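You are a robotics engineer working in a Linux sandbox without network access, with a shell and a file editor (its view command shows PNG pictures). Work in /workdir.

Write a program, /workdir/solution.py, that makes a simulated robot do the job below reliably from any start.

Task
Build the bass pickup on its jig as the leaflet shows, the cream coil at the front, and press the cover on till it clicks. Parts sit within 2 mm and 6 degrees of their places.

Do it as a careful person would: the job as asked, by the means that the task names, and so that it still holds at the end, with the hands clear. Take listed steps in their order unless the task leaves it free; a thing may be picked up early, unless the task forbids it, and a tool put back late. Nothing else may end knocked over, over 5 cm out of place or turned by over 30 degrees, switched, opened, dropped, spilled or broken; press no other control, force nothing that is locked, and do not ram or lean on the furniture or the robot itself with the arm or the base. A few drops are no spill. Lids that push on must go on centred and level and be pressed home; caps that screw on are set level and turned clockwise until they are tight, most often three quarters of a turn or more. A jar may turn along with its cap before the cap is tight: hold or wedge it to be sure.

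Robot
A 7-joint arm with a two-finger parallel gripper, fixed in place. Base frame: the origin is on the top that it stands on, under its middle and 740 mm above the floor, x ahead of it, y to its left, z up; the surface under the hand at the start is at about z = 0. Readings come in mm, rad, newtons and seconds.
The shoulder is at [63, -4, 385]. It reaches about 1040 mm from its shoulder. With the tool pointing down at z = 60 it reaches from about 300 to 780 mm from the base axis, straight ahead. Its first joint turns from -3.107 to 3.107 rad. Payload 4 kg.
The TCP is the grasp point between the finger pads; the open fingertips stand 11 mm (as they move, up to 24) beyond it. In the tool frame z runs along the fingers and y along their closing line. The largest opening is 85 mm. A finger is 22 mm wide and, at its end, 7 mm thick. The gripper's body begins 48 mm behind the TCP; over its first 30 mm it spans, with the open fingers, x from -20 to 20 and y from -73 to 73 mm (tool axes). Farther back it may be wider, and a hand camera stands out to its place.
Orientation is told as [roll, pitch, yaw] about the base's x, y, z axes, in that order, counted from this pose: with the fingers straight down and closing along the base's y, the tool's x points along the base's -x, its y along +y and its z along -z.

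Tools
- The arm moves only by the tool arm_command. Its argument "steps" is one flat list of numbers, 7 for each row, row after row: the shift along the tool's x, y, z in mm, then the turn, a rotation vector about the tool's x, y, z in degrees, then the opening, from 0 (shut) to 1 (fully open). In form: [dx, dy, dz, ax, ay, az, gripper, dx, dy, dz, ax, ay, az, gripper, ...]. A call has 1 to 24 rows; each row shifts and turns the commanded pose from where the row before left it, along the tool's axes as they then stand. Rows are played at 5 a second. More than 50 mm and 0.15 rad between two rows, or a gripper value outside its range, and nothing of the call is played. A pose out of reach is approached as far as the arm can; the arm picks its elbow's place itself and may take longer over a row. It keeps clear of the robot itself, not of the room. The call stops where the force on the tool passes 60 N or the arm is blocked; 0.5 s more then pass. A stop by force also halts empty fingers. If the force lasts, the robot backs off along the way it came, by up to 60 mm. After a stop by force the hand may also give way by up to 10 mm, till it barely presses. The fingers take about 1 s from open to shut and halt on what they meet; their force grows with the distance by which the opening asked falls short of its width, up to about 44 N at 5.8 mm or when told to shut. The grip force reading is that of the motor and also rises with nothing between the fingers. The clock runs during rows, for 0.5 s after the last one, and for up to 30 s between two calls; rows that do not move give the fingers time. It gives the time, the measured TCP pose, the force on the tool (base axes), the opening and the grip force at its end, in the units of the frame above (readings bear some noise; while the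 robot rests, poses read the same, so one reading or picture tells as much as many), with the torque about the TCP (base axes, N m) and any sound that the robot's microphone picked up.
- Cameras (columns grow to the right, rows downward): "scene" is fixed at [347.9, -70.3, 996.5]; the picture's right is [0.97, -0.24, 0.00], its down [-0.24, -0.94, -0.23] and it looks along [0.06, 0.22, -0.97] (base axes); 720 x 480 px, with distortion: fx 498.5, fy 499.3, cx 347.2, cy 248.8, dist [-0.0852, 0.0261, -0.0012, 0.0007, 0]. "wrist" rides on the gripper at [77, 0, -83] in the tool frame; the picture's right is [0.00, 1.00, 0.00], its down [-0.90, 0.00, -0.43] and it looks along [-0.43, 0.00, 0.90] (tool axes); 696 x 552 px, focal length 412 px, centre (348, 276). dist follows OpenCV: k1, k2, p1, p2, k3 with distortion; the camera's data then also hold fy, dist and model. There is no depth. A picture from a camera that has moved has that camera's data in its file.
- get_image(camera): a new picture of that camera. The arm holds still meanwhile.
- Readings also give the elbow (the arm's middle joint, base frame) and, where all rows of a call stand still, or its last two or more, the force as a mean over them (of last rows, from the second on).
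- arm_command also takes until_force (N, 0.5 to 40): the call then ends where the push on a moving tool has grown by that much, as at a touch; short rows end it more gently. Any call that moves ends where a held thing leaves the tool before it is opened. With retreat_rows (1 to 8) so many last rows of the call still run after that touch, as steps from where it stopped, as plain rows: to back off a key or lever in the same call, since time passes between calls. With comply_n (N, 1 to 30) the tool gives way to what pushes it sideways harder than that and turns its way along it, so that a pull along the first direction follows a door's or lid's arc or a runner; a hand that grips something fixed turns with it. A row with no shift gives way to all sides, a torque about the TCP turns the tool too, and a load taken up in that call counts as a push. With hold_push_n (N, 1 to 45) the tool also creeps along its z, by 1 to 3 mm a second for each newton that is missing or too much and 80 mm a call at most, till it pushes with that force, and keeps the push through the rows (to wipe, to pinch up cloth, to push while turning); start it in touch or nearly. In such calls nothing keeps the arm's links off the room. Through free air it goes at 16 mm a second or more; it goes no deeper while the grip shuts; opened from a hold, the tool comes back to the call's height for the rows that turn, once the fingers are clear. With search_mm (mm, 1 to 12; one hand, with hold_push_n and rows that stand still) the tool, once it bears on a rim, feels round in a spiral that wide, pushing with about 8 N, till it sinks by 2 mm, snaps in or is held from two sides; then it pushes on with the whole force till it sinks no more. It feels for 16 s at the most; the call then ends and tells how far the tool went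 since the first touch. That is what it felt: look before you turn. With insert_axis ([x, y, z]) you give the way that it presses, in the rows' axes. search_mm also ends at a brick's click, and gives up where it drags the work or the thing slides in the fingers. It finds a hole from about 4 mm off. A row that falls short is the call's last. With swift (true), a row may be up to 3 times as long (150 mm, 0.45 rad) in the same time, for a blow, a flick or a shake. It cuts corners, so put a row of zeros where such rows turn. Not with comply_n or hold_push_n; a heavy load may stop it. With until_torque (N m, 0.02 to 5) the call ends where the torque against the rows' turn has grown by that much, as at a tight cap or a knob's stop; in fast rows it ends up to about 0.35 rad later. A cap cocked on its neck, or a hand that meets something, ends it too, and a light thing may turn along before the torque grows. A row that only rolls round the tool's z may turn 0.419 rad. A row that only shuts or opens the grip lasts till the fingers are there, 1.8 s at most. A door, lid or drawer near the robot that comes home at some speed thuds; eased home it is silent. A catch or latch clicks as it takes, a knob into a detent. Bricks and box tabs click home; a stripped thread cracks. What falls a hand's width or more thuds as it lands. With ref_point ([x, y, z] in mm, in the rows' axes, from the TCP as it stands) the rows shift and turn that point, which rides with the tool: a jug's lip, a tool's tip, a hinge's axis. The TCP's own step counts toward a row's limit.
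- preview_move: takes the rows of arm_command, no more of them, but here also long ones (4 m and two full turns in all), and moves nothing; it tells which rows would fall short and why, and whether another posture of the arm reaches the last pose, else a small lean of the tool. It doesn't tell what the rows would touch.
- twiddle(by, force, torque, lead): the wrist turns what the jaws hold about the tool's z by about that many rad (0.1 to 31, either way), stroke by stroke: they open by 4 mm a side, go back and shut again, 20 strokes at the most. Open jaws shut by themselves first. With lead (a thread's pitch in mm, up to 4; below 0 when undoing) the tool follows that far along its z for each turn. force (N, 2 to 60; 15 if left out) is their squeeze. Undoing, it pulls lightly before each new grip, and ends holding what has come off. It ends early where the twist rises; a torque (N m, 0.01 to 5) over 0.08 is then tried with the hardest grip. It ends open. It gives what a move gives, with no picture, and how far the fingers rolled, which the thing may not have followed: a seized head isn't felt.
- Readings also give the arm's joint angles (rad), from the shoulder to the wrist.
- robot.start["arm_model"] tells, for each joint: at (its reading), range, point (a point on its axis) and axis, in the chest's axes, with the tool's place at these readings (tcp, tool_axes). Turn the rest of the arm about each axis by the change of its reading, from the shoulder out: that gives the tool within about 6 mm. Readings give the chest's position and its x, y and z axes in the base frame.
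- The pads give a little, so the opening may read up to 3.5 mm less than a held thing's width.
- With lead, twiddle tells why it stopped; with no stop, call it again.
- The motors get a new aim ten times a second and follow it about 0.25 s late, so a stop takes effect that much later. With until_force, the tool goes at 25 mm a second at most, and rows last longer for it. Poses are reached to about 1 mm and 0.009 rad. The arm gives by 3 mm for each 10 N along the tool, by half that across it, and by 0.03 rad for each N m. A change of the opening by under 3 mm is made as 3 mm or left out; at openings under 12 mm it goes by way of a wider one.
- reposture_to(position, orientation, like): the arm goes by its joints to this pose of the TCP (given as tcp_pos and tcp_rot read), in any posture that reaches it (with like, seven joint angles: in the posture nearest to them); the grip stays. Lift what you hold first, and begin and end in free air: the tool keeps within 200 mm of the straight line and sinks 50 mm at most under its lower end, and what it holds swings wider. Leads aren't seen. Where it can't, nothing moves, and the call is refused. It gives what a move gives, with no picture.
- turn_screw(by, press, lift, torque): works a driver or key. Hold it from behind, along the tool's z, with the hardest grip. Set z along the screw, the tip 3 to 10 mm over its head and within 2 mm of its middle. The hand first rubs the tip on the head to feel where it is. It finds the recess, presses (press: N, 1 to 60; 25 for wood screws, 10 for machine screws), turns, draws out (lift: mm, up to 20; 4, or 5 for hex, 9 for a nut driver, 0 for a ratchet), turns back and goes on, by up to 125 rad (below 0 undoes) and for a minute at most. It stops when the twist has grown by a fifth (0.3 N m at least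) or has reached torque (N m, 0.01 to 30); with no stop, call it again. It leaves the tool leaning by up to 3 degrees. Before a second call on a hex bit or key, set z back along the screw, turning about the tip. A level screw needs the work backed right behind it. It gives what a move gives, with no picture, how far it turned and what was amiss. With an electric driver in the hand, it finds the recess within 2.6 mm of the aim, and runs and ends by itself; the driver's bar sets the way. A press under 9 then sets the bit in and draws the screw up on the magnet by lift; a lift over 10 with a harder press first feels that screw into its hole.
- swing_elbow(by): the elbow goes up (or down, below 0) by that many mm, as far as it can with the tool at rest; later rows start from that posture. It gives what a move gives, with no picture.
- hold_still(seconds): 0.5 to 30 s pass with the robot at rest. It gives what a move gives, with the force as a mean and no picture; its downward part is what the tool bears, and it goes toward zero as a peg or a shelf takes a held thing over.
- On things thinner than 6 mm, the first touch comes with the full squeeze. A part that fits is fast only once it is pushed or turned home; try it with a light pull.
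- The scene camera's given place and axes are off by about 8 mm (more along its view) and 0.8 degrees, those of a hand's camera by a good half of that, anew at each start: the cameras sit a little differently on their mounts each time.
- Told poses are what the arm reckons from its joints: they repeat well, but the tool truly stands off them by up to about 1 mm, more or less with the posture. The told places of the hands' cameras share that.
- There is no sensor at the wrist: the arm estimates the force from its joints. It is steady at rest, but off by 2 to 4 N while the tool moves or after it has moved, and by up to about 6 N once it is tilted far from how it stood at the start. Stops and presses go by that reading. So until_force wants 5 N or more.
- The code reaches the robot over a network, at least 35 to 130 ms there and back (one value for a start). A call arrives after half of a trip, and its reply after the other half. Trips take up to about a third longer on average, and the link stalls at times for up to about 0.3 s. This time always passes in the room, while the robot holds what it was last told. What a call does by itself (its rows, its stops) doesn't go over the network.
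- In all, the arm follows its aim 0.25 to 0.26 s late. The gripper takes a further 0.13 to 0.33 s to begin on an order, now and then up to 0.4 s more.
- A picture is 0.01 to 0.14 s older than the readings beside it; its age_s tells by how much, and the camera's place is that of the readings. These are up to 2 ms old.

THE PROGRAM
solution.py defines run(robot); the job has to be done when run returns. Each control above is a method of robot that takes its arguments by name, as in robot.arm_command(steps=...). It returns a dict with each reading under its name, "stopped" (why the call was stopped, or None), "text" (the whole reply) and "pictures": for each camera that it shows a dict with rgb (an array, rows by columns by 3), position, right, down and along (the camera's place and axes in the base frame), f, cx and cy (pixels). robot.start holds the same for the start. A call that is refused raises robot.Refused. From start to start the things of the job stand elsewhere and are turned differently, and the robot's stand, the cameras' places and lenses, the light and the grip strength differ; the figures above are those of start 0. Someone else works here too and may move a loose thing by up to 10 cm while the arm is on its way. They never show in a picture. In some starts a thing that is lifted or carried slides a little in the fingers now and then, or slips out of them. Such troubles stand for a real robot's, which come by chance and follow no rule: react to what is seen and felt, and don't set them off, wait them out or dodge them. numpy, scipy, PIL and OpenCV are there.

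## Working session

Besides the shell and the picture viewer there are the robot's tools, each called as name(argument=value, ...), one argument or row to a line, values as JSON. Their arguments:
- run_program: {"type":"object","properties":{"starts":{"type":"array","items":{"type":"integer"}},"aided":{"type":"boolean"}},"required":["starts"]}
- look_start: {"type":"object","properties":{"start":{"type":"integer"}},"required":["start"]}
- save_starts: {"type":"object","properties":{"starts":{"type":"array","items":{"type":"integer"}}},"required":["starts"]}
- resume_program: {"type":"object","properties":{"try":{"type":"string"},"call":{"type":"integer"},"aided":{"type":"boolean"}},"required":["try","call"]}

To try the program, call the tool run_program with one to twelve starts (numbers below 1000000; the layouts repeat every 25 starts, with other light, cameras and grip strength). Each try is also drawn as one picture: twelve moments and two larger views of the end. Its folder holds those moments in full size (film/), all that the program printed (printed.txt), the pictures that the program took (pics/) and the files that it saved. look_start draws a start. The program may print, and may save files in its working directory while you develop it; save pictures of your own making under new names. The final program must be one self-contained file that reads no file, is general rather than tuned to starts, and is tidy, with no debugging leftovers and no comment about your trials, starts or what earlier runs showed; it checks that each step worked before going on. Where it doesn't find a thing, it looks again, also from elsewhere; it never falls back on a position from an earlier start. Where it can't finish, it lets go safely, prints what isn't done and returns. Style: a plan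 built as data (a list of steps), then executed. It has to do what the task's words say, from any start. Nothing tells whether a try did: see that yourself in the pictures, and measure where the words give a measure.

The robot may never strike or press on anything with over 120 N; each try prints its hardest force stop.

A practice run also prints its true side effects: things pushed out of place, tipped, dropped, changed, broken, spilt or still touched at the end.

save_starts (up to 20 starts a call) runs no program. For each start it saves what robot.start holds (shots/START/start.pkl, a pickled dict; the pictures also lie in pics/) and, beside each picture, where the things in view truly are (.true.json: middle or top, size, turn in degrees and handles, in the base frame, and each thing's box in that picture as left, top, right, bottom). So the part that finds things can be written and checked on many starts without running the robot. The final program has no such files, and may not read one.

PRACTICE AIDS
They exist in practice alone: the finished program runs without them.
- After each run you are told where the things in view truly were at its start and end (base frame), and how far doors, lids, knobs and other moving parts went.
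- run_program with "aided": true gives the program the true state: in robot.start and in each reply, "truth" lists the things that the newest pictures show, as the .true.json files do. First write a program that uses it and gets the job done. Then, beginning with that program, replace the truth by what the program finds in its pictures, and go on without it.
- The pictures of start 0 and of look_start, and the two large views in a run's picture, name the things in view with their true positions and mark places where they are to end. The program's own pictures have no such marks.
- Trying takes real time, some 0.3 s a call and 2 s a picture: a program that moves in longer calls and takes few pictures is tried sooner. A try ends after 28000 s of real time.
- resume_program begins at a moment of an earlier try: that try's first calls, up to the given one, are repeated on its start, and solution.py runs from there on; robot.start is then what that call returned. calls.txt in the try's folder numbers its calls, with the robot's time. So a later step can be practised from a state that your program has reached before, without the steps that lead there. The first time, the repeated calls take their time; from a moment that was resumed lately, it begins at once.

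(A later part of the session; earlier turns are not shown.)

```bash
cd /workdir && sed -n 1,420p dev/job.py
```

```text
# ---------------------------------------------------------------- the job

Step = namedtuple("Step", "text part base seat entry let_go way")
Step.__doc__ = """One part to fit: its seat in the frame of the part it goes on, the height over the seat at which it
first meets that part, the height at which the fingers must let go, and the way it goes in."""

PLAN = [
    Step("base plate onto the jig's pins", "base plate", "jig", flat(0, 0, JIG_TOP), 9.5, 0, "lower"),
    Step("ceramic bar into the middle channel", "bar", "base plate", flat(0, 0, 3), 3, 0, "tuck_in"),
    Step("spacer into the front channel", "spacer", "base plate", flat(0, -20.9, 3), 3, 0, "tuck_in"),
    Step("spacer into the back channel", "spacer", "base plate", flat(0, 20.9, 3), 3, 0, "tuck_in"),
    Step("cream coil onto the front posts", "cream coil", "base plate", flat(0, -ROW, 13), 6, 0, "lower"),
    Step("black coil onto the back posts", "black coil", "base plate", flat(0, ROW, 13), 6, 3.4, "lower"),
    *(Step(f"pole piece into hole {k + 1} of the {coil}", "pole piece", coil, flat(x, 0, -10), 21, 10.5, "lower")
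      for coil in ("cream coil", "black coil") for k, x in enumerate(HOLES)),
    Step("cover on till it clicks", "cover", "base plate", flat(0, 0, 3), 21, 0, "snap_on"),
]

TRIES = 14
CARRY = 58.0
TOP, RIM_OPENING, TIP_ALLOWANCE = 23.0, 42.0, 0.8
REGISTERED = np.array([0.8, 0.8, 0.5, 0.001, 0.001, 0.002])
SETTLED = np.array([0.35, 0.35, 0.15, 0.001, 0.001, 0.005])
ON_SEAT = np.array([0.5, 0.35, 3.0, 0.006, 0.04, 0.006])
IN_HOLE = np.array([0.15, 0.15, 3.0, 0.002, 0.002, 0.002])
NUDGES = [(0, 0), (-0.7, 0), (0.7, 0), (0, 0.6), (0, -0.6), (-1.4, 0), (1.4, 0), (-0.8, 0.7), (-0.8, -0.7), (0.8, 0.7),
          (0.8, -0.7), (-2.2, 0), (2.2, 0)]

# A strip goes into its channel by one corner: that corner's offset toward the end wall, toward the side wall and
# upward, and how much of the sideways and of the lengthwise tilt is left.
TUCK = [(-2.0, -2.0, 5.5, 1, 1), (-2.0, -2.0, -0.3, 1, 1), (3.5, -2.0, -0.3, 1, 1), (3.5, -2.0, -0.8, 1, 0),
        (1.0, 3.0, -1.3, 1, 0), (0.5, 2.4, -1.6, 0, 0), (0, 0, -2.5, 0, 0)]


def facing(pose, frame):
    """Of a pose and its half turn, the one that points the way of the frame."""
    return pose if pose.rot[:, 0] @ frame.rot[:, 0] > 0 else pose @ flat(0, 0, 0, math.pi)


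class Builder:
    def __init__(self, robot):
        self.robot = robot
        self.arm = Arm(robot)
        self.bench = Bench()
        self.held = self.taken = self.grasp = self.amiss = None
        self.unchecked = self.jolted = False
        self.fitted, self.perches = {}, {}
        self.doubted_spots, self.empty_spots, self.cramped_spots, self.dragged = [], [], [], []
        self.lucky_nudges = {}
        self.surveys = 0

    # ---- getting about

    def travel(self, goal, first=(), then=()):
        if self.arm.joints[5] < 0:
            self.carry(from_polar(azimuth(self.arm.pose.pos), 420, OVER_ALL + 90, 0, 0, polar(self.arm.pose)[5]))
            self.arm.unflip()
            trace('unflipped', self.arm.joints)  #dbg
        self.carry(goal, first, then)

    def carry(self, goal, first=(), then=()):
        arm = self.arm
        hanging = tip_reach(min(first, default=arm.width)) if self.held is None else 42.0
        height = OVER_ALL if self.bench.leaflet is None else CARRY + hanging
        rows = self.bench.route(arm.aim, goal, arm.joints[6], max(arm.opening, arm.width), height)
        if rows is None:
            raise Setback("no free way for the arm")
        arm.glide([*first, *rows, *then])
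        arm.raise_elbow()

    def view_of(self, target, distance, twist=-180, lean=0):
        """A list with a picture of the target, or an empty one if the camera cannot get there."""
        tool = self.bench.viewpoint(target, distance, rad(twist), rad(lean))
        if tool is not None:
            with contextlib.suppress(Setback):
                self.travel(tool)
                return [self.arm.look()]
        return []

    # ---- looking round

    def find_jig(self):
        """Finds the jig from high up: where the scene camera suggests it, and failing that all round the arm."""
        scene = View(self.robot.get_image(camera="scene")["pictures"]["scene"])
        guesses = [pose.pos for _, pose in Chart([scene], flat(200, 0), 700, 850, 2.5).search(JIG, keep=2, apart=60)]
        guesses += [from_polar(rad(bearing), 500, 0, 0, 0, 0).pos for bearing in range(-120, 121, 30)]
        for guess in guesses:
            views = self.view_of(guess, 410)
            for score, jig in Chart(views, flat(*guess[:2]), 260, 260, 1.5).search(JIG, yaws=60):
                if score > 0.6:
                    return jig, views
        raise Setback("the jig is not in sight")

    def learn_bench(self):
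        """Finds the jig, its front and the leaflet, calibrates the wrist camera on the jig, and lists the parts."""
        bench = self.bench
        jig, views = self.find_jig()
        jig = fit(JIG, jig, views)[0]
        if print_on(views[0], jig, 1) > print_on(views[0], jig, -1):
            jig = jig @ flat(0, 0, 0, math.pi)
        views += self.view_of(jig((0, 150, 0)), 410)
        ground = jig(np.mgrid[-250:300:10, -150:170:10, 0:1].reshape(3, -1).T)
        bench.hue = np.median(views[0].tints_at(ground[views[0].shows(ground)][None])[0], 0)[:2]
        feet = Chart(views, flat(*jig((30, 215, 0))[:2], 0, jig.yaw), 200, 70, 1.5).search(LEAFLET_FOOT, yaws=120)
        if not feet:
            raise Setback("the leaflet is not in sight")
        bench.jig, bench.leaflet, bench.leaflet_half = jig, facing(feet[0][1], jig), np.inf
        for twist, lean in ((-270, 0), (-225, 22), (-180, 0), (-135, -15), (-90, 0)):
            views += self.view_of(jig((0, 0, 20)), 190, twist, lean)
        wide = self.survey_views()
        showing = [view for view in views + wide if view.shows(jig.pos[None])[0]]
        jig, mount, score = calibrate(jig, self.arm.mount, showing)
        trace('jig', pp(jig), score, 'mount', pp(CAMERA.inv() @ mount), 'leaflet', pp(jig.inv() @ bench.leaflet), print_on(views[0], jig, 1), print_on(views[0], jig, -1))  #dbg
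        if score < 0.5:
            raise Setback("the pictures of the jig do not agree")
        felt = self.press(flat(*jig.pos, jig.yaw).raised(JIG_TOP), NARROW, 5) - TIP_ALLOWANCE
        trace('felt', felt, jig.pos[2] + felt)  #dbg
        jig, self.arm.mount, score = calibrate(jig.raised(felt * (abs(felt) < 3)), mount, showing, 0.02)
        trace('  again', pp(jig), score)  #dbg
        for view in wide:
            view.camera = view.tool @ self.arm.mount
        bench.jig = flat(*jig.pos, jig.yaw)
        bench.built = [Thing(Kind("jig", JIG, WOOD), jig)]
        bench.centre_leaflet(views + wide)
        trace('leaflet', pp(jig.inv() @ bench.leaflet))  #dbg
        self.take_stock(wide)

    def survey_views(self, shift=0.0):
        rows = (-165, -15, 135)
        return [view for k, u in enumerate((-220, -70, 80, 230)) for v in rows[::1 if k % 2 else -1]
                for view in self.view_of(self.bench.jig((u + shift, v + shift / 2, 0)), 290)]

    def take_stock(self, views, centre=None, radius=np.inf):
        """Lists the loose things anew: all of them, or those within a radius of a centre."""
        bench = self.bench
        frame = flat(*(bench.jig.pos if centre is None else centre)[:2], 0, bench.jig.yaw)

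        def wanted(pos, reach=radius):
            return np.linalg.norm((pos - frame.pos)[:2]) < reach and bench.on_station(pos * (1, 1, 0), 3)[0] \
                and bench.jig.inv()(pos)[0] > STATION_LEFT - 40 and not is_among(pos, self.empty_spots)

        bench.loose = [thing for thing in bench.loose if not wanted(thing.pose.pos, radius - 15)]
        chart = Chart(views, frame, min(400, radius + 60), min(310, radius + 60), 1.5)
        bench.loose += find_things(chart, bench.hue, bench.things, wanted, self.perches)
        for t in bench.loose: trace('   stock', t.kind.name, '%.2f' % t.score, pp(t.pose))  #dbg

    def look_round(self, centre):
        targets = centre + 60 * np.array([(1, 1, 0), (1, -1, 0), (-1, -1, 0), (-1, 1, 0)])
        self.take_stock([view for target in targets for view in self.view_of(target, 260)], centre, 150)

    def nearest(self, part):
        """The loose part of this name to take next, first any on the work; looked for anew if none is known."""
        bench = self.bench
        for again in (False, True):
            if again:
                self.surveys += 1
                self.take_stock(self.survey_views(45.0 * (self.surveys % 3 - 1) or 20.0))
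            parts = [thing for thing in bench.loose if thing.kind.part == part]
            if parts:
                return min(parts, key=lambda thing: (
                    not bench.on_work(thing), len(thing.failed_grasps), thing.kind.toppled,
                    np.linalg.norm(thing.pose.pos - bench.jig.pos)))
        raise Setback(f"no {part} is in sight")

    # ---- handling

    def holds_firmly(self):
        return self.grasp.direct and self.arm.width > self.grasp.width - 3.5

    def fetch(self, part):
        """Ends with a part of this name in the fingers, held so that it can be fitted."""
        for _ in range(4):
            if self.held is None:
                self.pick(self.nearest(part))
            elif self.held.kind.part != part or not self.holds_firmly():
                put = self.set_aside()
                self.pick(put if put.kind.part == part else self.nearest(part))
            if self.holds_firmly():
                return
        raise Setback(f"no firm hold on the {part}")

    def pick(self, thing, depth=0):
        """Takes a loose thing up, first setting aside the parts that are in the way."""
        looked = False
        for _ in range(6):
            grasp, blockers = choose_grasp(self.bench, thing)
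            blockers = burdens(self.bench, thing) or blockers
            if blockers and depth < 2:
                trace('blocked by', blockers[0].kind.name)  #dbg
                self.pick(blockers[0], depth + 1)
                self.set_aside()
                looked = False
            elif grasp is None:
                self.make_room(thing)
                raise Setback(f"no way to grasp the {thing.kind.name}", thing.pose.pos)
            elif looked:
                return self.take(thing, grasp)
            else:
                self.travel(backed_off(grasp.tool, 55))
                self.confirm(thing)
                looked = True
        raise Setback(f"the way to the {thing.kind.name} does not come free")

    def make_room(self, thing):
        """Where a second round of pictures still shows no way to a thing, drags it or a block beside it a little."""
        arm = self.arm
        if not is_among(thing.pose.pos, self.cramped_spots):
            return self.cramped_spots.append(thing.pose.pos)
        mover, start, end = choose_drag(self.bench, thing, self.dragged)
        trace('drag', mover and mover.kind.name, start and pp(mover.pose.inv() @ start @ Pose(rot=DOWN)), start and end.pos - start.pos)  #dbg
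        if mover is not None:
            self.dragged.append(mover.kind)
            self.travel(start.raised(12), [0.0])
            arm.feel(line(arm.aim, start.raised(-4), 1.5), 7)
            pressed = arm.aim.raised(-3)
            end = end.raised(pressed.pos[2] - start.pos[2])
            arm.move([pressed, *line(pressed, end, 3.0), end])
            trace('  dragged', arm.pose.pos - start.pos, arm.force)  #dbg
            arm.move(line(arm.aim, arm.aim.raised(30), 10.0))

    def confirm(self, thing):
        """Checks from close by that the thing is still there; one that a second round of pictures shows is believed."""
        seen = find_again(thing, self.arm.look(), self.bench.hue, self.bench.besides(thing))
        if seen is not None:
            thing.pose = facing(seen.pose, thing.pose)
        elif not is_among(thing.pose.pos, self.doubted_spots):
            self.doubted_spots.append(thing.pose.pos)
            raise Setback(f"the {thing.kind.name} is not where it was", thing.pose.pos)

    def take(self, thing, grasp):
        arm = self.arm
        trace('take', thing.kind.name, 'tool', pp(grasp.tool @ Pose(rot=DOWN)), 'held', pp(grasp.held), grasp.width, grasp.opening, grasp.direct)  #dbg
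        self.travel(backed_off(grasp.tool, 55), [grasp.opening], [backed_off(grasp.tool, 30)])
        arm.feel(line(arm.aim, Pose(grasp.tool.pos, arm.aim.rot), 4.0), 9)
        if np.linalg.norm(arm.pose.pos - grasp.tool.pos) < (4.5 if thing.kind.toppled else 2.5):
            shut = grasp.width - 8 if grasp.width > 20 else 0.0
            arm.move([shut, shut])
            trace('  shut', pp(arm.pose.inv() @ grasp.tool), arm.width, arm.reply['grasp_force'])  #dbg
            grasp = as_felt(grasp, arm.width)
            if max(EMPTY, grasp.width - 3.5) < arm.width < grasp.width + 2:
                self.bench.loose.remove(thing)
                slip = (arm.pose.inv() @ grasp.tool).pos * (1, 0, 1)
                self.held, self.taken, self.grasp = Thing(grasp.kind, grasp.held.shifted(slip)), thing, grasp
                free = arm.aim.shifted(self.bench.way_out(thing))
                return arm.move([0.0, *through([arm.aim, free, *lifted(free)], 10.0)])
            if is_among(thing.pose.pos, self.doubted_spots) and arm.width < shut + EMPTY:
                self.empty_spots.append(thing.pose.pos)
        trace('  miss', pp(arm.pose.inv() @ grasp.tool), arm.width)  #dbg
        thing.failed_grasps.append(grasp.tool)
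        arm.move([grasp.opening, *line(arm.aim, backed_off(arm.aim, 55), 15.0)])
        twice = len(thing.failed_grasps) % 2 == 0
        raise Setback(f"the fingers missed the {thing.kind.name}", thing.pose.pos if twice else None)

    def measure_held(self):
        """Corrects where the held thing sits in the fingers, and gives the picture."""
        view = self.arm.look()
        pose, score = find_in_hand(self.held, view, self.arm.width)
        trace('  held', pp(self.held.pose.inv() @ pose), '%.2f' % score)  #dbg
        if self.arm.width < EMPTY:
            raise Setback(f"the {self.held.kind.name} has left the fingers")
        if score > 0.3:
            self.held.pose = pose
        return view

    def let_go(self, spare):
        arm = self.arm
        thing = Thing(self.held.kind, arm.pose @ self.held.pose)
        self.held = None
        rest = arm.relaxed()
        arm.move([rest, rest, max(NARROW, self.grasp.width + spare), *line(rest, rest.raised(12), 4.0),
                  *line(rest.raised(12), backed_off(rest.raised(12), 40), 20.0), FULL_OPENING])
        return thing

    def set_aside(self):
        """Puts the held thing down, level, on a free part of the table; failing that, back where it came from."""
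        arm, held = self.arm, self.held
        self.measure_held()
        place, tool = free_place(self.bench, held.kind, held.pose, self.grasp.width, arm.pose.pos * (1, 1, 0))
        trace('aside', place and pp(place))  #dbg
        tool = tool or self.grasp.tool
        self.travel(tool.raised(12))
        if held.shape is COIL_ON_EDGE and place is not None:
            return self.tip_over(place)
        arm.feel(line(arm.aim, arm.aim.raised(-15), 1.5), 5)
        trace('  down', arm.pose.pos - tool.pos, arm.force)  #dbg
        thing = self.let_go(10)
        if place is None:
            self.taken.failed_grasps.append(tool)
            self.bench.loose.append(self.taken)
            raise Setback("no free place on the table")
        thing.pose = flat(*thing.pose.pos[:2], place.pos[2], thing.pose.yaw)
        self.bench.loose.append(thing)
        return thing

    def tip_over(self, place):
        """Rolls a coil that stands on its edge past its balance, sets that edge down and draws the fingers off."""
        arm, bench = self.arm, self.bench
        tools = [place @ Pose((0, 5.5 * s, 6), turn([-s * rad(42), 0, 0])) @ flat(0, -5.5 * s) @ self.held.pose.inv()
                 for s in SIDES]
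        tool = min(tools, key=lambda tool: (not bench.allows(tool, 20), len(bench.hits(tool(hand_skin(20)), 8))))
        arm.glide(line(arm.aim, tool, 4.0))
        arm.feel(line(arm.aim, arm.aim.raised(-10), 1.5), 7)
        trace('rolled', pp(place.inv() @ arm.pose @ self.held.pose), arm.force, arm.width)  #dbg
        self.held = None
        arm.move([20.0, 20.0, *line(arm.aim, backed_off(arm.aim, 40), 5.0)])
        raise Setback("a coil stood on its edge", place.pos)

    def recover(self):
        """Gets the hand free after a setback, and looks round where something is amiss or has slipped out."""
        arm = self.arm
        if self.held is not None:
            place = arm.lately
            arm.play([0.0, 0.0])
            if arm.width < EMPTY:
                trace('LOST', self.held.kind.name, place, arm.pose.pos)  #dbg
                self.held, self.amiss = None, place
        start = arm.relaxed()
        clear = start.raised(max(0.0, 110.0 - start.pos[2]))
        arm.move([*line(arm.aim, start), *line(start, clear, 15.0), FULL_OPENING if self.held is None else 0.0])
        if self.amiss is not None and self.held is None:
            self.look_round(self.amiss * (1, 1, 0))
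            self.amiss = None

    # ---- fitting

    def sighted(self, thing, view, in_view):
        """Where one picture shows a built thing, and how well; the jig in that picture takes out the camera's error."""
        bench, jig = self.bench, self.bench.built[0]
        seen = fit(JIG, jig.pose, [view], REGISTERED, [*bench.besides(jig), in_view])[0]
        pose, score = fit(thing.shape, seen @ jig.pose.inv() @ thing.pose, [view], SETTLED,
                          [*bench.besides(thing), in_view], (4, 2.5, 1.5))
        trace('  base', (seen.pos - jig.pose.pos), pp(thing.pose.inv() @ pose), '%.2f' % score)  #dbg
        return pose, score

    def seat_of(self, step, view=None, in_view=None):
        """Where the part of this step belongs: as reckoned, or as a picture shows it, with one more thing in view."""
        base = next(thing for thing in self.bench.built if thing.kind.name == step.base)
        return (base.pose if view is None else self.sighted(base, view, in_view)[0]) @ step.seat

    def tool_for(self, seat):
        """The tool pose that puts the held part on its seat, the best way round."""
        ways = 12 if self.held.shape is POLE else 2
        tools = [seat @ flat(0, 0, 0, 2 * math.pi * k / ways) @ self.held.pose.inv() for k in range(ways)]
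        return min(tools, key=lambda tool: (not self.bench.allows(tool, self.grasp.width), winding(tool)))

    def aim_at(self, step):
        """Hovers over the seat and measures the held part and its seat in one picture; gives the seat."""
        self.arm.clicked = False
        seat = self.seat_of(step)
        self.unchecked = self.jolted = True
        self.perches[step.part] = (seat.pos[2], seat.pos[2] + step.entry)
        self.travel(self.tool_for(seat).raised(step.entry + 8))
        view = self.measure_held()
        if not self.holds_firmly():
            raise Setback(f"the {step.part} has shifted in the fingers")
        seat = self.seat_of(step, view, Thing(self.held.kind, view.tool @ self.held.pose))
        checkpoint(self, step)  #dbg
        return seat

    def enter(self, step, tool, slack, force):
        """Lowers the held part with a light force; where it meets an edge, lifts it and tries a little to the side."""
        arm = self.arm
        height = step.entry + 3.0
        lucky = self.lucky_nudges.get(step.part, (0, 0))
        for nudge in [lucky] + [nudge for nudge in NUDGES if nudge != lucky]:
            shifted = tool.shifted(flat(0, 0, 0, tool.yaw)((*nudge, 0)))
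            arm.glide(line(arm.aim, shifted.raised(height)))
            bottom = arm.aim.raised((step.let_go or -3.5) - height)
            entered = arm.aim.raised(max(-6.0, bottom.pos[2] - arm.aim.pos[2] + 1.5))
            arm.feel(line(arm.aim, entered, 1.5) + line(entered, bottom, 3.0), force)
            height = arm.pose.pos[2] - tool.pos[2]
            trace('  peck', nudge, arm.pose.pos - tool.pos, arm.force)  #dbg
            if not self.holds_firmly():
                break
            if height < step.let_go + slack:
                self.lucky_nudges[step.part] = nudge
                return
            height += 2.5
        self.give_up_hold()

    def give_up_hold(self):
        """A part that does not go in is put down and taken anew."""
        self.grasp = self.grasp._replace(direct=False)
        raise Setback(f"the {self.held.kind.part} does not go in")

    def lower(self, step, seat):
        self.enter(step, self.tool_for(seat), 1.6, 9 if self.held.shape is PLATE else 7)
        return self.let_go(4.5)

    def tuck_in(self, step, seat):
        """Dips one corner of the held strip into its channel, slides it to the walls and levels it there."""
        tool, half = self.tool_for(seat), self.held.shape.boxes[0, 1]
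        end = math.copysign(1, seat.inv()(tool.pos)[0])
        side = math.copysign(1, step.seat.pos[1])
        corner = seat @ flat(end * half[0], side * half[1])
        roll = math.atan(1.6 / (2 * half[1] - 0.5)) if half[1] > 3 else rad(16)
        poses = [corner @ Pose((end * x, side * y, z), turn([-side * roll * rolled, end * rad(2.5) * pitched, 0]))
                 @ corner.inv() @ tool for x, y, z, rolled, pitched in TUCK]
        self.arm.glide(line(self.arm.aim, poses[0].raised(3)) + poses[:1])
        self.arm.move(through(poses, 2.0) + poses[-1:])
        trace('  tucked', self.arm.pose.pos - tool.pos, self.arm.force)  #dbg
        if self.arm.pose.pos[2] - tool.pos[2] > 2.2:
            self.give_up_hold()
        return self.let_go(4.5)

    def snap_on(self, step, seat):
        """Pushes the cover down till it clicks; if it slides in the grip first, the fingertips press on its rim."""
        arm, tool = self.arm, self.tool_for(seat)
        self.enter(step, tool, 2.2, 7)
        for _ in range(9):
            if not arm.clicked and arm.pose.pos[2] > tool.pos[2] - 1.5:
                arm.move([arm.aim.raised(-2)] * 2)
                trace('  push', arm.pose.pos - tool.pos, arm.force)  #dbg
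        thing = self.let_go(4.5)
        if not arm.clicked:
            self.press(seat.raised(TOP), RIM_OPENING, 42)
        return thing
```

```bash
cd /workdir && sed -n 420,603p dev/job.py
```

```text
    def press(self, top, opening, force):
        """Presses on a face with the fingertips till the force is there or it clicks; tells how high it was felt."""
        arm = self.arm
        tool = min((top @ flat(0, 0, tip_reach(opening), yaw) @ Pose(rot=DOWN) for yaw in (0, math.pi)), key=winding)
        self.travel(tool.raised(16), [opening])
        arm.feel(line(arm.aim, tool.raised(-3), 1.5), 7)
        for _ in range(2 + force // 5):
            arm.move([arm.aim.raised(-2.5)] * 2)
            trace('  press', arm.pose.pos - tool.pos, arm.force)  #dbg
            if arm.clicked or arm.force[2] > force:
                break
        felt = arm.pose.pos[2] - tool.pos[2]
        arm.move([*line(arm.aim, tool.raised(40), 10.0), FULL_OPENING])
        return felt

    def look_at_work(self, across):
        """A slanting picture of the work from beside the jig or from its end."""
        frames = [self.bench.jig @ flat(0, 0, 95, rad(yaw + 90 * across)) for yaw in (0, 180)]
        self.travel(min((frame @ Pose((-40, 0, 0), DOWN) for frame in frames), key=winding))
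        return self.arm.look()

    def plate_shows(self, step, view):
        """Whether the plate, once fitted, still shows on its pins."""
        newest = Thing(KINDS[step.part], self.seat_of(step))
        return step is PLAN[0] or self.sighted(self.bench.built[1], view, newest)[1] > 0.39

    def is_seated(self, step, view, leeway=2.0):
        """Whether the picture shows the part of this step down on its seat."""
        kind = KINDS[step.part]
        seat = self.seat_of(step, view, Thing(kind, self.seat_of(step)))
        upright = kind.shape is POLE
        guesses = [seat @ Pose((0, 0, rise), turn([0, pitch * rise / 40, 0])) for rise in (0, 1.5, 3, 6)
                   for pitch in ((0, 1, -1) if 0 < rise < 6 and not upright else (0,))]
        slack = IN_HOLE if upright else ON_SEAT
        pose, score = best_fit(kind.shape, guesses, [view], slack, self.bench.built, (4, 2.5, 1.5), doubt=0.01)
        foot = corners_of(kind.shape.boxes[:1])[0, ::2]
        off = seat.inv()(pose(foot)) - foot
        trace('  seated', pp(seat.inv() @ pose), '%.2f' % score, np.abs(off).max(0))  #dbg
        return score > 0.25 and (off < (1.8, 1.5, 1.5)).all() and (off > (-1.8, -1.5, -2.5)).all() \
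            and tint_fits(Thing(kind, pose), [view], self.bench.hue, self.bench.built, leeway) \
            and self.plate_shows(step, view)

    def inspect(self, step):
        """Tells whether the part sits, by its click or by a picture from one of two sides; gives the pictures too."""
        views, seated = [], self.arm.clicked and step.way == "snap_on"
        for across in (True, False):
            if not seated:
                views.append(self.look_at_work(across))
                seated = step.way != "snap_on" and self.is_seated(step, views[-1])
        self.unchecked = False
        return seated, views

    def fell_into_place(self, step):
        """Whether a part has found its seat by itself: one that is listed there, or was over the work and is missed."""
        bench = self.bench
        parts = [thing for thing in bench.loose if thing.kind.part == step.part]
        there = [thing for thing in parts if np.linalg.norm(thing.pose.pos - self.seat_of(step).pos) < 4]
        missed = self.unchecked and len(parts) < sum(later.part == step.part for later in self.steps_left)
        if self.held or not (there or missed):
            return False
        seated = self.arm.clicked if step.way == "snap_on" else \
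            all(self.is_seated(step, self.look_at_work(across), 1.2) for across in (True, False))
        self.unchecked = False
        bench.loose = [thing for thing in bench.loose if not (seated and thing in there)]
        return seated

    def unfit(self, steps):
        """Counts the parts of these steps as loose again, to be sought on the work too."""
        for step in steps:
            thing = self.fitted.pop(step)
            self.bench.built.remove(thing)
            self.perches[step.part] = (thing.pose.pos[2], thing.pose.pos[2] + step.entry)

    def recheck_strips(self):
        """After a mishap over the work, checks that the strips which still lie open are in their channels."""
        def shows(view, thing):
            return in_sight(view, thing.pose(top_points(thing.shape)), self.bench.besides(thing)).mean() > 0.6

        strips = {step: thing for step, thing in self.fitted.items() if step.way == "tuck_in"}
        views = [self.look_at_work(across) for across in (True, False) if strips and PLAN[5] not in self.fitted]
        gone = [step for step, thing in strips.items() if views and all(shows(view, thing) for view in views)
                and not any(self.is_seated(step, view) for view in views)]
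        self.jolted = False
        if gone:
            self.unfit(gone)
            raise Setback(f"the {gone[0].part} has left its channel", self.bench.jig.pos)

    def take_back(self, step, thing, views):
        """Counts a part that does not sit as loose again, and all the work with it if the plate has left its pins."""
        bench = self.bench
        if not any(self.plate_shows(step, view) for view in views):
            self.unfit(list(self.fitted))
            raise Setback("the base plate has left its pins", bench.jig.pos)
        guesses = along(thing.pose) + along(self.seat_of(step))
        thing.pose, thing.score = best_fit(thing.shape, guesses, views, ANYHOW, bench.things)
        trace('  astray', pp(self.seat_of(step).inv() @ thing.pose), '%.2f' % thing.score)  #dbg
        if thing.score < 0.45 or step.part == "spacer":
            self.unchecked = True
            raise Setback(f"the {step.part} is not on its seat", bench.jig.pos)
        bench.loose.append(thing)
        raise Setback(f"the {step.part} does not sit right")

    # ---- working through the plan

    @property
    def steps_left(self):
        return [step for step in PLAN if step not in self.fitted]

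    def do_next_step(self):
        step = self.steps_left[0]
        if self.jolted and self.held is None:
            self.recheck_strips()
        if not self.fell_into_place(step):
            self.fetch(step.part)
            thing = getattr(self, step.way)(step, self.aim_at(step))
            seated, views = self.inspect(step)
            if not seated and thing.shape is POLE:
                self.press(self.seat_of(step).raised(TOP), 0.0, 8)
                seated, views = self.inspect(step)
            if not seated:
                self.take_back(step, thing, views)
        self.fitted[step] = Thing(KINDS[step.part], self.seat_of(step))
        self.bench.built.append(self.fitted[step])
        self.perches.pop(step.part, None)
        self.jolted = False
        trace('DONE', step.text, self.arm.reply['time'], 'call', self.robot.n)  #dbg

    def attempt(self, action):
        """Tells whether an action went through."""
        try:
            action()
        except Setback as setback:
            trace('SETBACK', setback)  #dbg
            self.amiss = self.amiss if setback.place is None else setback.place
        except (self.robot.Refused, np.linalg.LinAlgError):
            import traceback; trace('SETBACK refused', traceback.format_exc()[-300:])  #dbg
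            self.arm.aim = self.arm.pose
        else:
            return True
        return False

    def persist(self, action):
        """Tries an action till it works; tells whether it did."""
        for _ in range(TRIES):
            if self.attempt(action):
                return True
            if not self.attempt(self.recover):
                self.attempt(self.recover)
        return False

    def withdraw(self):
        """Leaves nothing in the fingers and lifts the hand clear."""
        if self.held is not None:
            self.set_aside()
        self.arm.move(line(self.arm.aim, self.arm.aim.raised(max(0.0, 200.0 - self.arm.aim.pos[2]))))


def is_among(pos, spots):
    return any(np.linalg.norm(pos - spot) < 4 for spot in spots)


def print_on(view, jig, side):
    """How much print shows on the strip of the jig's board on one side of its block."""
    points = jig(np.mgrid[30:42:1.0, -48:48:0.7, 11.4:12].reshape(3, 12, -1).T[..., [1, 0, 2]] * (1, side, 1))
    return np.abs(np.diff(view.tints_at(points)[..., 2], axis=0)).mean()


def run(robot):
    robot = Spy(robot)  #dbg
    builder = Builder(robot)
    if builder.persist(builder.learn_bench):
        for _ in range(3 * len(PLAN)):
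            if not builder.steps_left or not builder.persist(builder.do_next_step):
                break
    builder.persist(builder.withdraw)
    left = [step.text for step in builder.steps_left]
    print("Not done: " + "; ".join(left) if left else "The pickup is built.")
run_ = run  #dbg
def run(robot):  #dbg
    try: run_(robot)  #dbg
    except Exception:  #dbg
        import traceback; trace(traceback.format_exc()); print('CRASH')  #dbg
    pickle.dump(LOG, open('log.pkl', 'wb'))  #dbg
```

```bash
cd /workdir && cat dev/grasp.py dev/bench.py
```

```text
# ---------------------------------------------------------------- choosing a grasp

Grip = namedtuple("Grip", "tip width cost yaw pitches skews final rights",
                  defaults=(0, (0, 8, -8, 16, -16, 24, -24, 32, -32, 40, -40, 48, -48), (0,), True, None))
Grip.__doc__ = """A way to hold a thing, in the thing's frame.

tip: the middle of the fingertips. yaw: the closing line's turn from y. pitches: how far the hand may lean about that
line. skews: how far it may come turned, to let the closing fingers swing the thing round. final: firm enough to fit
the thing with. rights: the kind and frame that the thing gets when it is stood up. Angles are in degrees.
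"""
Grasp = namedtuple("Grasp", "tool held kind width opening direct")
SKEWS = (0, 14, -14, 26, -26, 38, -38)
EASY_REACH = 800.0


def across(width, tip, offsets, cost=0.0, **more):
    return [Grip((x, 0, tip), width, cost + 0.12 * abs(x), **more) for x in offsets]


def endwise(length, tip, offsets, cost, **more):
    return [Grip((0, y, tip), length, cost + 0.3 * abs(y), 90, final=False, **more) for y in offsets]


ASIDE = (0, 4, -4, 8, -8)
ALONG = (0, 8, -8, 16, -16, 24, -24)
GRIPS = {
    "base plate": [Grip((0, ROW * s, 8), 81.4, 0, 90) for s in SIDES]
    + [Grip((39.5 * s, 0, 8), 25.9, 6, skews=SKEWS[:3], final=False) for s in SIDES]
    + [Grip((39.5 * s, ROW * t, 8), 2.6, 8, yaw, final=False) for s, t in QUARTERS for yaw in range(40, 141, 10)]
    + across(54.7, -3.0, ALONG, 16, final=False) + across(54.7, -0.7, ALONG, 22, final=False),
    "bar": across(10, 4.8, ALONG, skews=SKEWS) + across(10, 6.8, ALONG, 6) + endwise(81, 2.0, ASIDE, 14)
    + across(10, 2.0, (32, -32), 16, final=False),
    "spacer": across(4.9, 4.5, ALONG) + across(4.9, 5.8, ALONG, 8, skews=SKEWS)
    + across(4.9, 5.8, (32, -32, 40, -40), 14, final=False) + endwise(80.8, 4.0, ASIDE + (10.5, -10.5), 22)
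    + across(4.9, 7.9, ALONG, 30, final=False),
    "leaning spacer": endwise(80.8, -1.0, ASIDE, 0),
    "flat spacer": [Grip((0, 1.2 * s, -0.5), 80.8, 0, 90, (58 * s, 52 * s), final=False,
                         rights=("spacer", Pose((0, -4.95 * s, 2.45), turn([-s * math.pi / 2, 0, 0]))))
                    for s in SIDES]
    + endwise(80.8, -1.0, ASIDE + (12, -12), 16) + across(9.9, -1.0, ALONG + (34, -34), 26, skews=SKEWS, final=False),
    "cream coil": across(22.6, 2.5, ALONG, skews=SKEWS) + across(22.6, 7.0, ALONG, 3),
    "black coil": across(22.6, 7.7, ALONG) + across(22.6, 2.0, ALONG, skews=SKEWS, final=False),
    **{f"{coil} on edge": across(11, 13.0, ALONG, skews=SKEWS, final=False) + across(11, 17, ALONG, 5, final=False)
       for coil in ("cream coil", "black coil")},
    "pole piece": [Grip((0, 0, tip), 9.5, cost, yaw)
                   for tip, cost in ((13.5, 0), (17, 4), (19.5, 10)) for yaw in range(0, 180, 10)],
    "lying pole piece": [Grip((6.0 * s, 0, 0.6), 9.5, 0, pitches=(55 * s, 45 * s, 35 * s), final=False,
                              rights=("pole piece", LAID_POLE[s])) for s in SIDES]
    + across(9.5, 0.5, (0, 6, -6, 12, -12), 20, skews=SKEWS, final=False)
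    + endwise(23, 1.0, ASIDE + (10.5, -10.5), 23, skews=(0, 7, -7, 14, -14, 22, -22, 30, -30)),
    "cover": across(54.6, 7.0, ALONG, skews=SKEWS[:5]) + across(54.6, 16.0, ALONG, 5)
    + [Grip((44.6 * s, 0, 10), 4.2, 10, 90, skews=SKEWS[:5], final=False) for s in SIDES],
}


def tool_on(grip, pitch, flip):
    """The tool's pose in the thing's frame; as the hand leans, the fingertips' lower corner keeps its height."""
    rot = turn_z(rad(grip.yaw)) @ turn([0, rad(pitch), 0]) @ turn_z(flip) @ DOWN
    corner = min(7.0, abs(pitch) / 4)
    anchor = (-math.copysign(corner, rot[2, 0]), 0, tip_reach(grip.width))
    return Pose(grip.tip - rot @ anchor + UP * (11 - corner) * math.sin(rad(abs(pitch))), rot)


def backed_off(tool, distance):
    return tool @ Pose((0, 0, -distance))


def lifted(tool):
    """The two poses by which a grasped thing leaves its place: straight up, then back along the fingers."""
    return [tool.raised(28), backed_off(tool.raised(28), 30)]


def grasp_options(thing):
    """All grasps of a thing that its grips allow, the most promising first, each with the room to keep round it."""
    options = []
    for grip in GRIPS.get(thing.kind.name, ()):
        for pitch, skew, flip in itertools.product(grip.pitches, grip.skews, (0, math.pi)):
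            square = tool_on(grip, pitch, flip)
            tool = thing.pose @ flat(*grip.tip[:2], 0, rad(skew)) @ flat(-grip.tip[0], -grip.tip[1]) @ square
            direct = grip.final and not skew and abs(pitch) <= 16
            cost = grip.cost + 12 * (not direct) + 0.2 * abs(skew) + winding(tool) \
                + (0 if grip.rights else 0.2 * abs(pitch) + 4 * tool.tilt)
            name, frame = grip.rights or (thing.kind.name, flat(0, 0, 0, rad(grip.yaw) * (thing.shape is POLE)))
            held = square.inv() @ frame
            if grip.rights and held.inv()(hand_skin(round(grip.width)))[:, 2].min() < 10:
                continue
            span = grip.width / math.cos(rad(skew)) + 22 * abs(math.tan(rad(skew)))
            for gap, margin, more_cost in ((6.0, 4.0, 0), (3.5, 2.0, 2), (2.0, 0.7, 7)):
                opening = max(NARROW, round(span + 2 * gap))
                if opening <= FULL_OPENING:
                    grasp = Grasp(tool, held, KINDS[name], grip.width, opening, direct)
                    options.append((cost + more_cost, margin, skew, grasp))
    return sorted(options, key=lambda option: option[0])


def choose_grasp(bench, thing, handy_only=False):
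    """The best free grasp and no blockers; or else None and the parts that stand in the way of a good one.

    A handy grasp is one with which the thing can be fitted or stood up. For a toppled thing, the fingertips may touch
    what it lies on.
    """
    blockers = []
    for _, margin, skew, grasp in grasp_options(thing):
        if handy_only and not grasp.direct and grasp.kind is thing.kind:
            continue
        tool = grasp.tool
        fingers = tool(finger_skin(grasp.width, grasp.opening))
        if thing.kind.toppled:
            fingers[:, 2] = np.maximum(fingers[:, 2], thing.pose.pos[2] + margin + 2.5)
        if fingers[:, 2].min() < bench.jig.pos[2] - 1.6 or any(
                np.linalg.norm(move.pos) < 6 and np.linalg.norm(rotvec(move.rot)) < 0.12
                for move in (tool.inv() @ failed for failed in thing.failed_grasps)):
            continue
        if not all(bench.allows(pose, grasp.opening) for pose in [tool, backed_off(tool, 55)] + lifted(tool)):
            continue
        hit = bench.hits(fingers, margin, thing) + bench.hits(tool(hand_skin(round(grasp.opening))), 8, thing)
        if skew:
            hit += bench.hits((tool @ grasp.held)(skin_of(thing.shape.boxes, 4.0)) + UP, 0.5, thing)
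        if not hit:
            return (grasp, []) if grasp.direct or not blockers else (None, blockers)
        if grasp.direct and not blockers and all(other.kind.name in GRIPS and other in bench.loose for other in hit):
            blockers = hit
    return None, blockers


def as_felt(grasp, width):
    """A spacer that lies askew may roll either way between the closing fingers; their opening tells which.

    One that leans is taken as flat, as it will lie when it is put down.
    """
    if grasp.kind.shape is LEANING_SPACER:
        return grasp._replace(kind=KINDS["flat spacer"], held=grasp.held @ flat(0, 0, -2.2))
    if grasp.kind.part == "spacer" and grasp.width < 20 and (width > 7.5) != (grasp.width > 7.5):
        name, thickness = ("flat spacer", 9.9) if width > 7.5 else ("spacer", 4.9)
        return grasp._replace(kind=KINDS[name], width=thickness, direct=False)
    return grasp


def burdens(bench, thing):
    """The parts that lie on a thing or stand in it."""
    def rests_on(other):
        points = thing.pose.inv()(other.pose(skin_of(other.shape.boxes, 3.0)))
        above = points[points[:, 2] > thing.shape.boxes[0, 1, 2] + 1] * (1, 1, 0) + (0, 0, 0.5)
        return inside(thing.shape.boxes, above).any()
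    return [other for other in bench.loose if other is not thing and other.kind.name in GRIPS and rests_on(other)]


def awkwardness(thing, others):
    """How much of the room that fingers need round a thing the others take up, and how far it lies past easy reach."""
    hx, hy = np.abs(thing.shape.boxes[:, :, :2]).max((0, 1)) + 18
    room = thing.pose(np.mgrid[-hx:hx:4, -hy:hy:4, 4:17:12].reshape(3, -1).T)
    return sum(inside(other.shape.boxes, other.pose.inv()(room)).sum() for other in others) \
        + 2 * max(0.0, np.linalg.norm(thing.pose.pos[:2] - AXIS) - EASY_REACH)


def drag_poses(bench, thing, shift):
    """The tool's poses, with the shut fingertips on top of a thing, at both ends of a shift; None if there are none."""
    def free(tool):
        return bench.allows(tool, 0) and bench.allows(tool.raised(14), 0) and not bench.hits(tool(hand_skin(0)), 8) \
            and not bench.hits(tool.raised(3)(finger_skin(0, 0)), 1.5, thing)

    top = max(high[2] for low, high in thing.shape.boxes if (high - low).min() > 2.9)
    spots = [spot + (0, aside, 0) for spot in top_points(thing.shape) if top - 1 < spot[2] < top + 1
             for aside in (0, 8, -8)]
    for pitch, spot in itertools.product((0, 16, -16, 32, -32, -40, -46, -52), sorted(spots, key=np.linalg.norm)):
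        pos = thing.pose(spot)
        for yaw, flip in itertools.product((thing.pose.yaw + math.pi / 2, thing.pose.yaw, azimuth(pos)), (0, math.pi)):
            start, *ends = (flat(*pos, yaw) @ tool_on(Grip(np.zeros(3), 0.0, 0), pitch * share, flip)
                            for share in (1, 0.7, 0.85, 1))
            for end in ends if free(start) else ():
                if all(map(free, line(start, end.shifted(shift), 7.0))):
                    return start, end.shifted(shift)
    return None


def choose_drag(bench, thing, spared):
    """For a thing that cannot be grasped: what to drag, itself or a block beside it that is not spared, and how."""
    others = bench.besides(thing)
    blocks = [other for other in bench.loose if other.kind.tint is WOOD and other.kind not in spared]
    options = []
    for mover in [thing] + blocks:
        body = mover.pose(skin_of(mover.shape.boxes, 4.0) * 0.9) + 2 * UP
        for heading, distance in itertools.product(range(0, 360, 30), (14, 28, 56) if mover is thing else (14, 28)):
            shift = turn_z(mover.pose.yaw + rad(heading)) @ (distance, 0, 0)
            after = Thing(mover.kind, mover.pose.shifted(shift))
            if bench.on_station(body + shift, 10).all() \
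                    and not any(bench.hits(body + shift * gone / distance, 0, mover) for gone in range(distance, 0, -7)):
                left = awkwardness(after, others) if mover is thing else \
                    awkwardness(thing, [after if other is mover else other for other in others]) + 10
                options.append((left + distance / 2, mover, shift))
    for cost, mover, shift in sorted(options, key=lambda option: option[0]):
        poses = cost < awkwardness(thing, others) and drag_poses(bench, mover, shift)
        if poses:
            return mover, *poses
    return None, None, None


def free_place(bench, kind, held, width, near):
    """A level pose on the table, with room round it and in easy reach, and the tool's pose to set it down there."""
    spots = [bench.jig((u, v, 0)) for u in range(-200, 301, 20) for v in range(-200, 161, 20)]
    outline = skin_of(kind.shape.boxes, 6.0) * (1, 1, 0.1)
    opening = min(FULL_OPENING, round(width + 12))
    fingers = finger_skin(width, opening)
    over = max(0.0, -held.inv()(fingers)[:, 2].min())
    for room in (34, 22, 12):
        for spot in sorted(spots, key=lambda spot: np.linalg.norm(spot - near)):
            if not 400 < np.linalg.norm(spot[:2] - AXIS) < 620:
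                continue
            for yaw in (0, 180, 30, -30, 150, -150, 60, -60, 120, -120, 90, -90):
                pose = flat(*spot, azimuth(spot) + rad(yaw))
                tool = (pose @ held.inv()).raised(over)
                if not bench.on_station(pose(outline), 50).all() or bench.hits(pose(outline), room):
                    continue
                if winding(tool) < 1.9 and all(bench.allows(one, opening) for one in [tool] + lifted(tool)) \
                        and not bench.hits(tool(np.vstack([fingers, hand_skin(opening)])), 6) \
                        and choose_grasp(bench, Thing(kind, pose), kind.shape is not COIL_ON_EDGE)[0]:
                    return pose, tool
    return None, None


# ---------------------------------------------------------------- the bench

LEAFLET_TOP, LEAFLET_SLOPE, LEAFLET_HALF, LEAFLET_DEPTH = 270.0, rad(55), 210.0, 90.0
STATION_LEFT, STATION_RIGHT, NEIGHBOUR_LEAFLET = -300.0, 400.0, 172.0
OVER_ALL, OVERHANG = 305.0, 31.0
GAZE = np.array([-math.sin(rad(18)), 0.0, math.cos(rad(18))])


class Bench:
    """What is known of the room: the jig (y points away from its front), the leaflet behind it, and the things."""

    def __init__(self):
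        self.jig = None
        self.leaflet = None
        self.leaflet_half = np.inf
        self.hue = None
        self.fixed = []
        self.loose = []
        self.built = []

    @property
    def things(self):
        return self.fixed + self.built + self.loose

    def besides(self, thing):
        return [other for other in self.things if other is not thing]

    def on_work(self, thing):
        return (np.abs(self.jig.inv()(thing.pose.pos) - (0, 0, 50)) < (70, 35, 28)).all()

    def way_out(self, thing):
        """The shift that draws a thing out from under the plate, where that overhangs the jig's block."""
        u, v, z = self.jig.inv()(thing.pose(skin_of(thing.shape.boxes, 3.0))).T
        under = v[(np.abs(u) < 52) & (np.abs(v) < OVERHANG) & (z < JIG_TOP - 6)]
        if len(self.built) < 2 or not len(under):
            return np.zeros(3)
        return self.jig.rot @ (0, math.copysign(OVERHANG - np.abs(under).min(), under.mean()), 0.5)

    def on_station(self, points, margin=0.0):
        """Which points lie in this station's free room: before the sloping leaflets and short of the bench's end."""
        points = np.atleast_2d(points)
        u, v, z = self.jig.inv()(points).T
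        slope = np.where(z < LEAFLET_TOP, np.maximum(z, 0) / math.tan(LEAFLET_SLOPE), np.inf) - margin
        aside, behind, _ = self.leaflet.inv()(points).T
        beside = np.abs(aside) > self.leaflet_half + margin
        return (behind < slope + LEAFLET_DEPTH * beside) & (u < STATION_RIGHT - margin) \
            & ((u > STATION_LEFT + margin) | (v < NEIGHBOUR_LEAFLET + slope))

    def centre_leaflet(self, views):
        """Finds the leaflet's ends, as the stretch over which the pictures show its foot against the table."""
        aside = np.arange(-400.0, 400.0, 4.0)
        paper, table = (self.leaflet(np.outer(aside, (1, 0, 0)) + offset) for offset in ((0, 5, 7), (0, -8, 0)))
        votes = count = 0
        for view in views:
            contrast = np.subtract(*view.tints_at(np.array([paper, table]))) * (2, 2, 1)
            seen = view.shows(paper) & view.shows(table)
            votes, count = votes + seen * np.clip(np.linalg.norm(contrast, axis=1) - 0.15, -0.1, 0.1), count + seen
        stretch = ndimage.uniform_filter1d(votes / np.maximum(count, 1), round(LEAFLET_HALF / 2), mode="constant")
        self.leaflet, self.leaflet_half = self.leaflet @ flat(aside[np.argmax(stretch)], 0), LEAFLET_HALF + 12
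        sheet = Shape([np.zeros((0, 9))], [block(self.leaflet_half, 160, 0.5)])
        middle = self.leaflet @ Pose(rot=turn([LEAFLET_SLOPE, 0, 0])) @ flat(0, 162)
        self.fixed = [Thing(Kind("leaflet", sheet, None), middle)]

    def hits(self, points, margin, ignored=None):
        """The things that come within a margin of the points."""
        low = points[points[:, 2] < 70]
        return [thing for thing in self.besides(ignored)
                if len(low) and np.abs(low - thing.pose.pos).max(1).min() < 110
                and inside(thing.shape.boxes, thing.pose.inv()(low), margin).any()]

    def passes(self, tool, opening, floor):
        """Whether the arm reaches the pose with its hand above a floor and clear of the room."""
        if posture(tool) is None:
            return False
        hand = tool(hand_skin(round(opening)))
        points = np.vstack([hand, tool(corners_of(finger_boxes(opening)[[0, 4]]).reshape(-1, 3))])
        if self.leaflet is None:
            return points[:, 2].min() > LEAFLET_TOP and not inside(STAND_BOXES, points, 8).any()
        return hand[:, 2].min() > floor and self.on_station(points, 4).all() \
            and not inside(STAND_BOXES, points, 6).any()

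    def allows(self, tool, opening, floor=10.0):
        """The same for a pose to work at, where the last joint must also be well short of its end."""
        return winding(tool) < 2.3 and self.passes(tool, opening, floor)

    def viewpoint(self, target, distance, twist=-math.pi, lean=0.0):
        """A tool pose from which the wrist camera sees the target, as near as can be to this twist and outward lean."""
        options = [(abs(more_lean) + 0.25 * abs(more_twist) + 0.1 * farther, more_lean, more_twist, farther)
                   for more_lean in range(-48, 61, 12) for more_twist in range(-120, 121, 30)
                   for farther in (0, 40, 90)]
        for _, more_lean, more_twist, farther in sorted(options):
            rot = from_polar(azimuth(target), 1, 0, 0, -lean - rad(more_lean), twist + rad(more_twist)).rot
            tool = Pose(target - rot @ (CAMERA.pos + GAZE * (distance + farther)), rot)
            if tool.pos[2] > 85 and np.linalg.norm(tool.pos[:2] - AXIS) > 200 and self.allows(tool, FULL_OPENING, 70):
                return tool
        return None

    def route(self, start, goal, last_joint, opening, height):
        """Rows from one pose to another: up, across with the TCP at a height or over it, and down."""
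        for level in (height, height + 50, height + 120, max(height, OVER_ALL)):
            first, last = (pose.raised(max(0.0, level - pose.pos[2])) for pose in (start, goal))
            for bow in (0.0, 0.5, 1.0):
                rows = sweep(first, last, last_joint, bow)
                if all(self.passes(pose, opening, 56) for pose in rows):
                    return line(start, first) + rows + line(last, goal)
        return None
```

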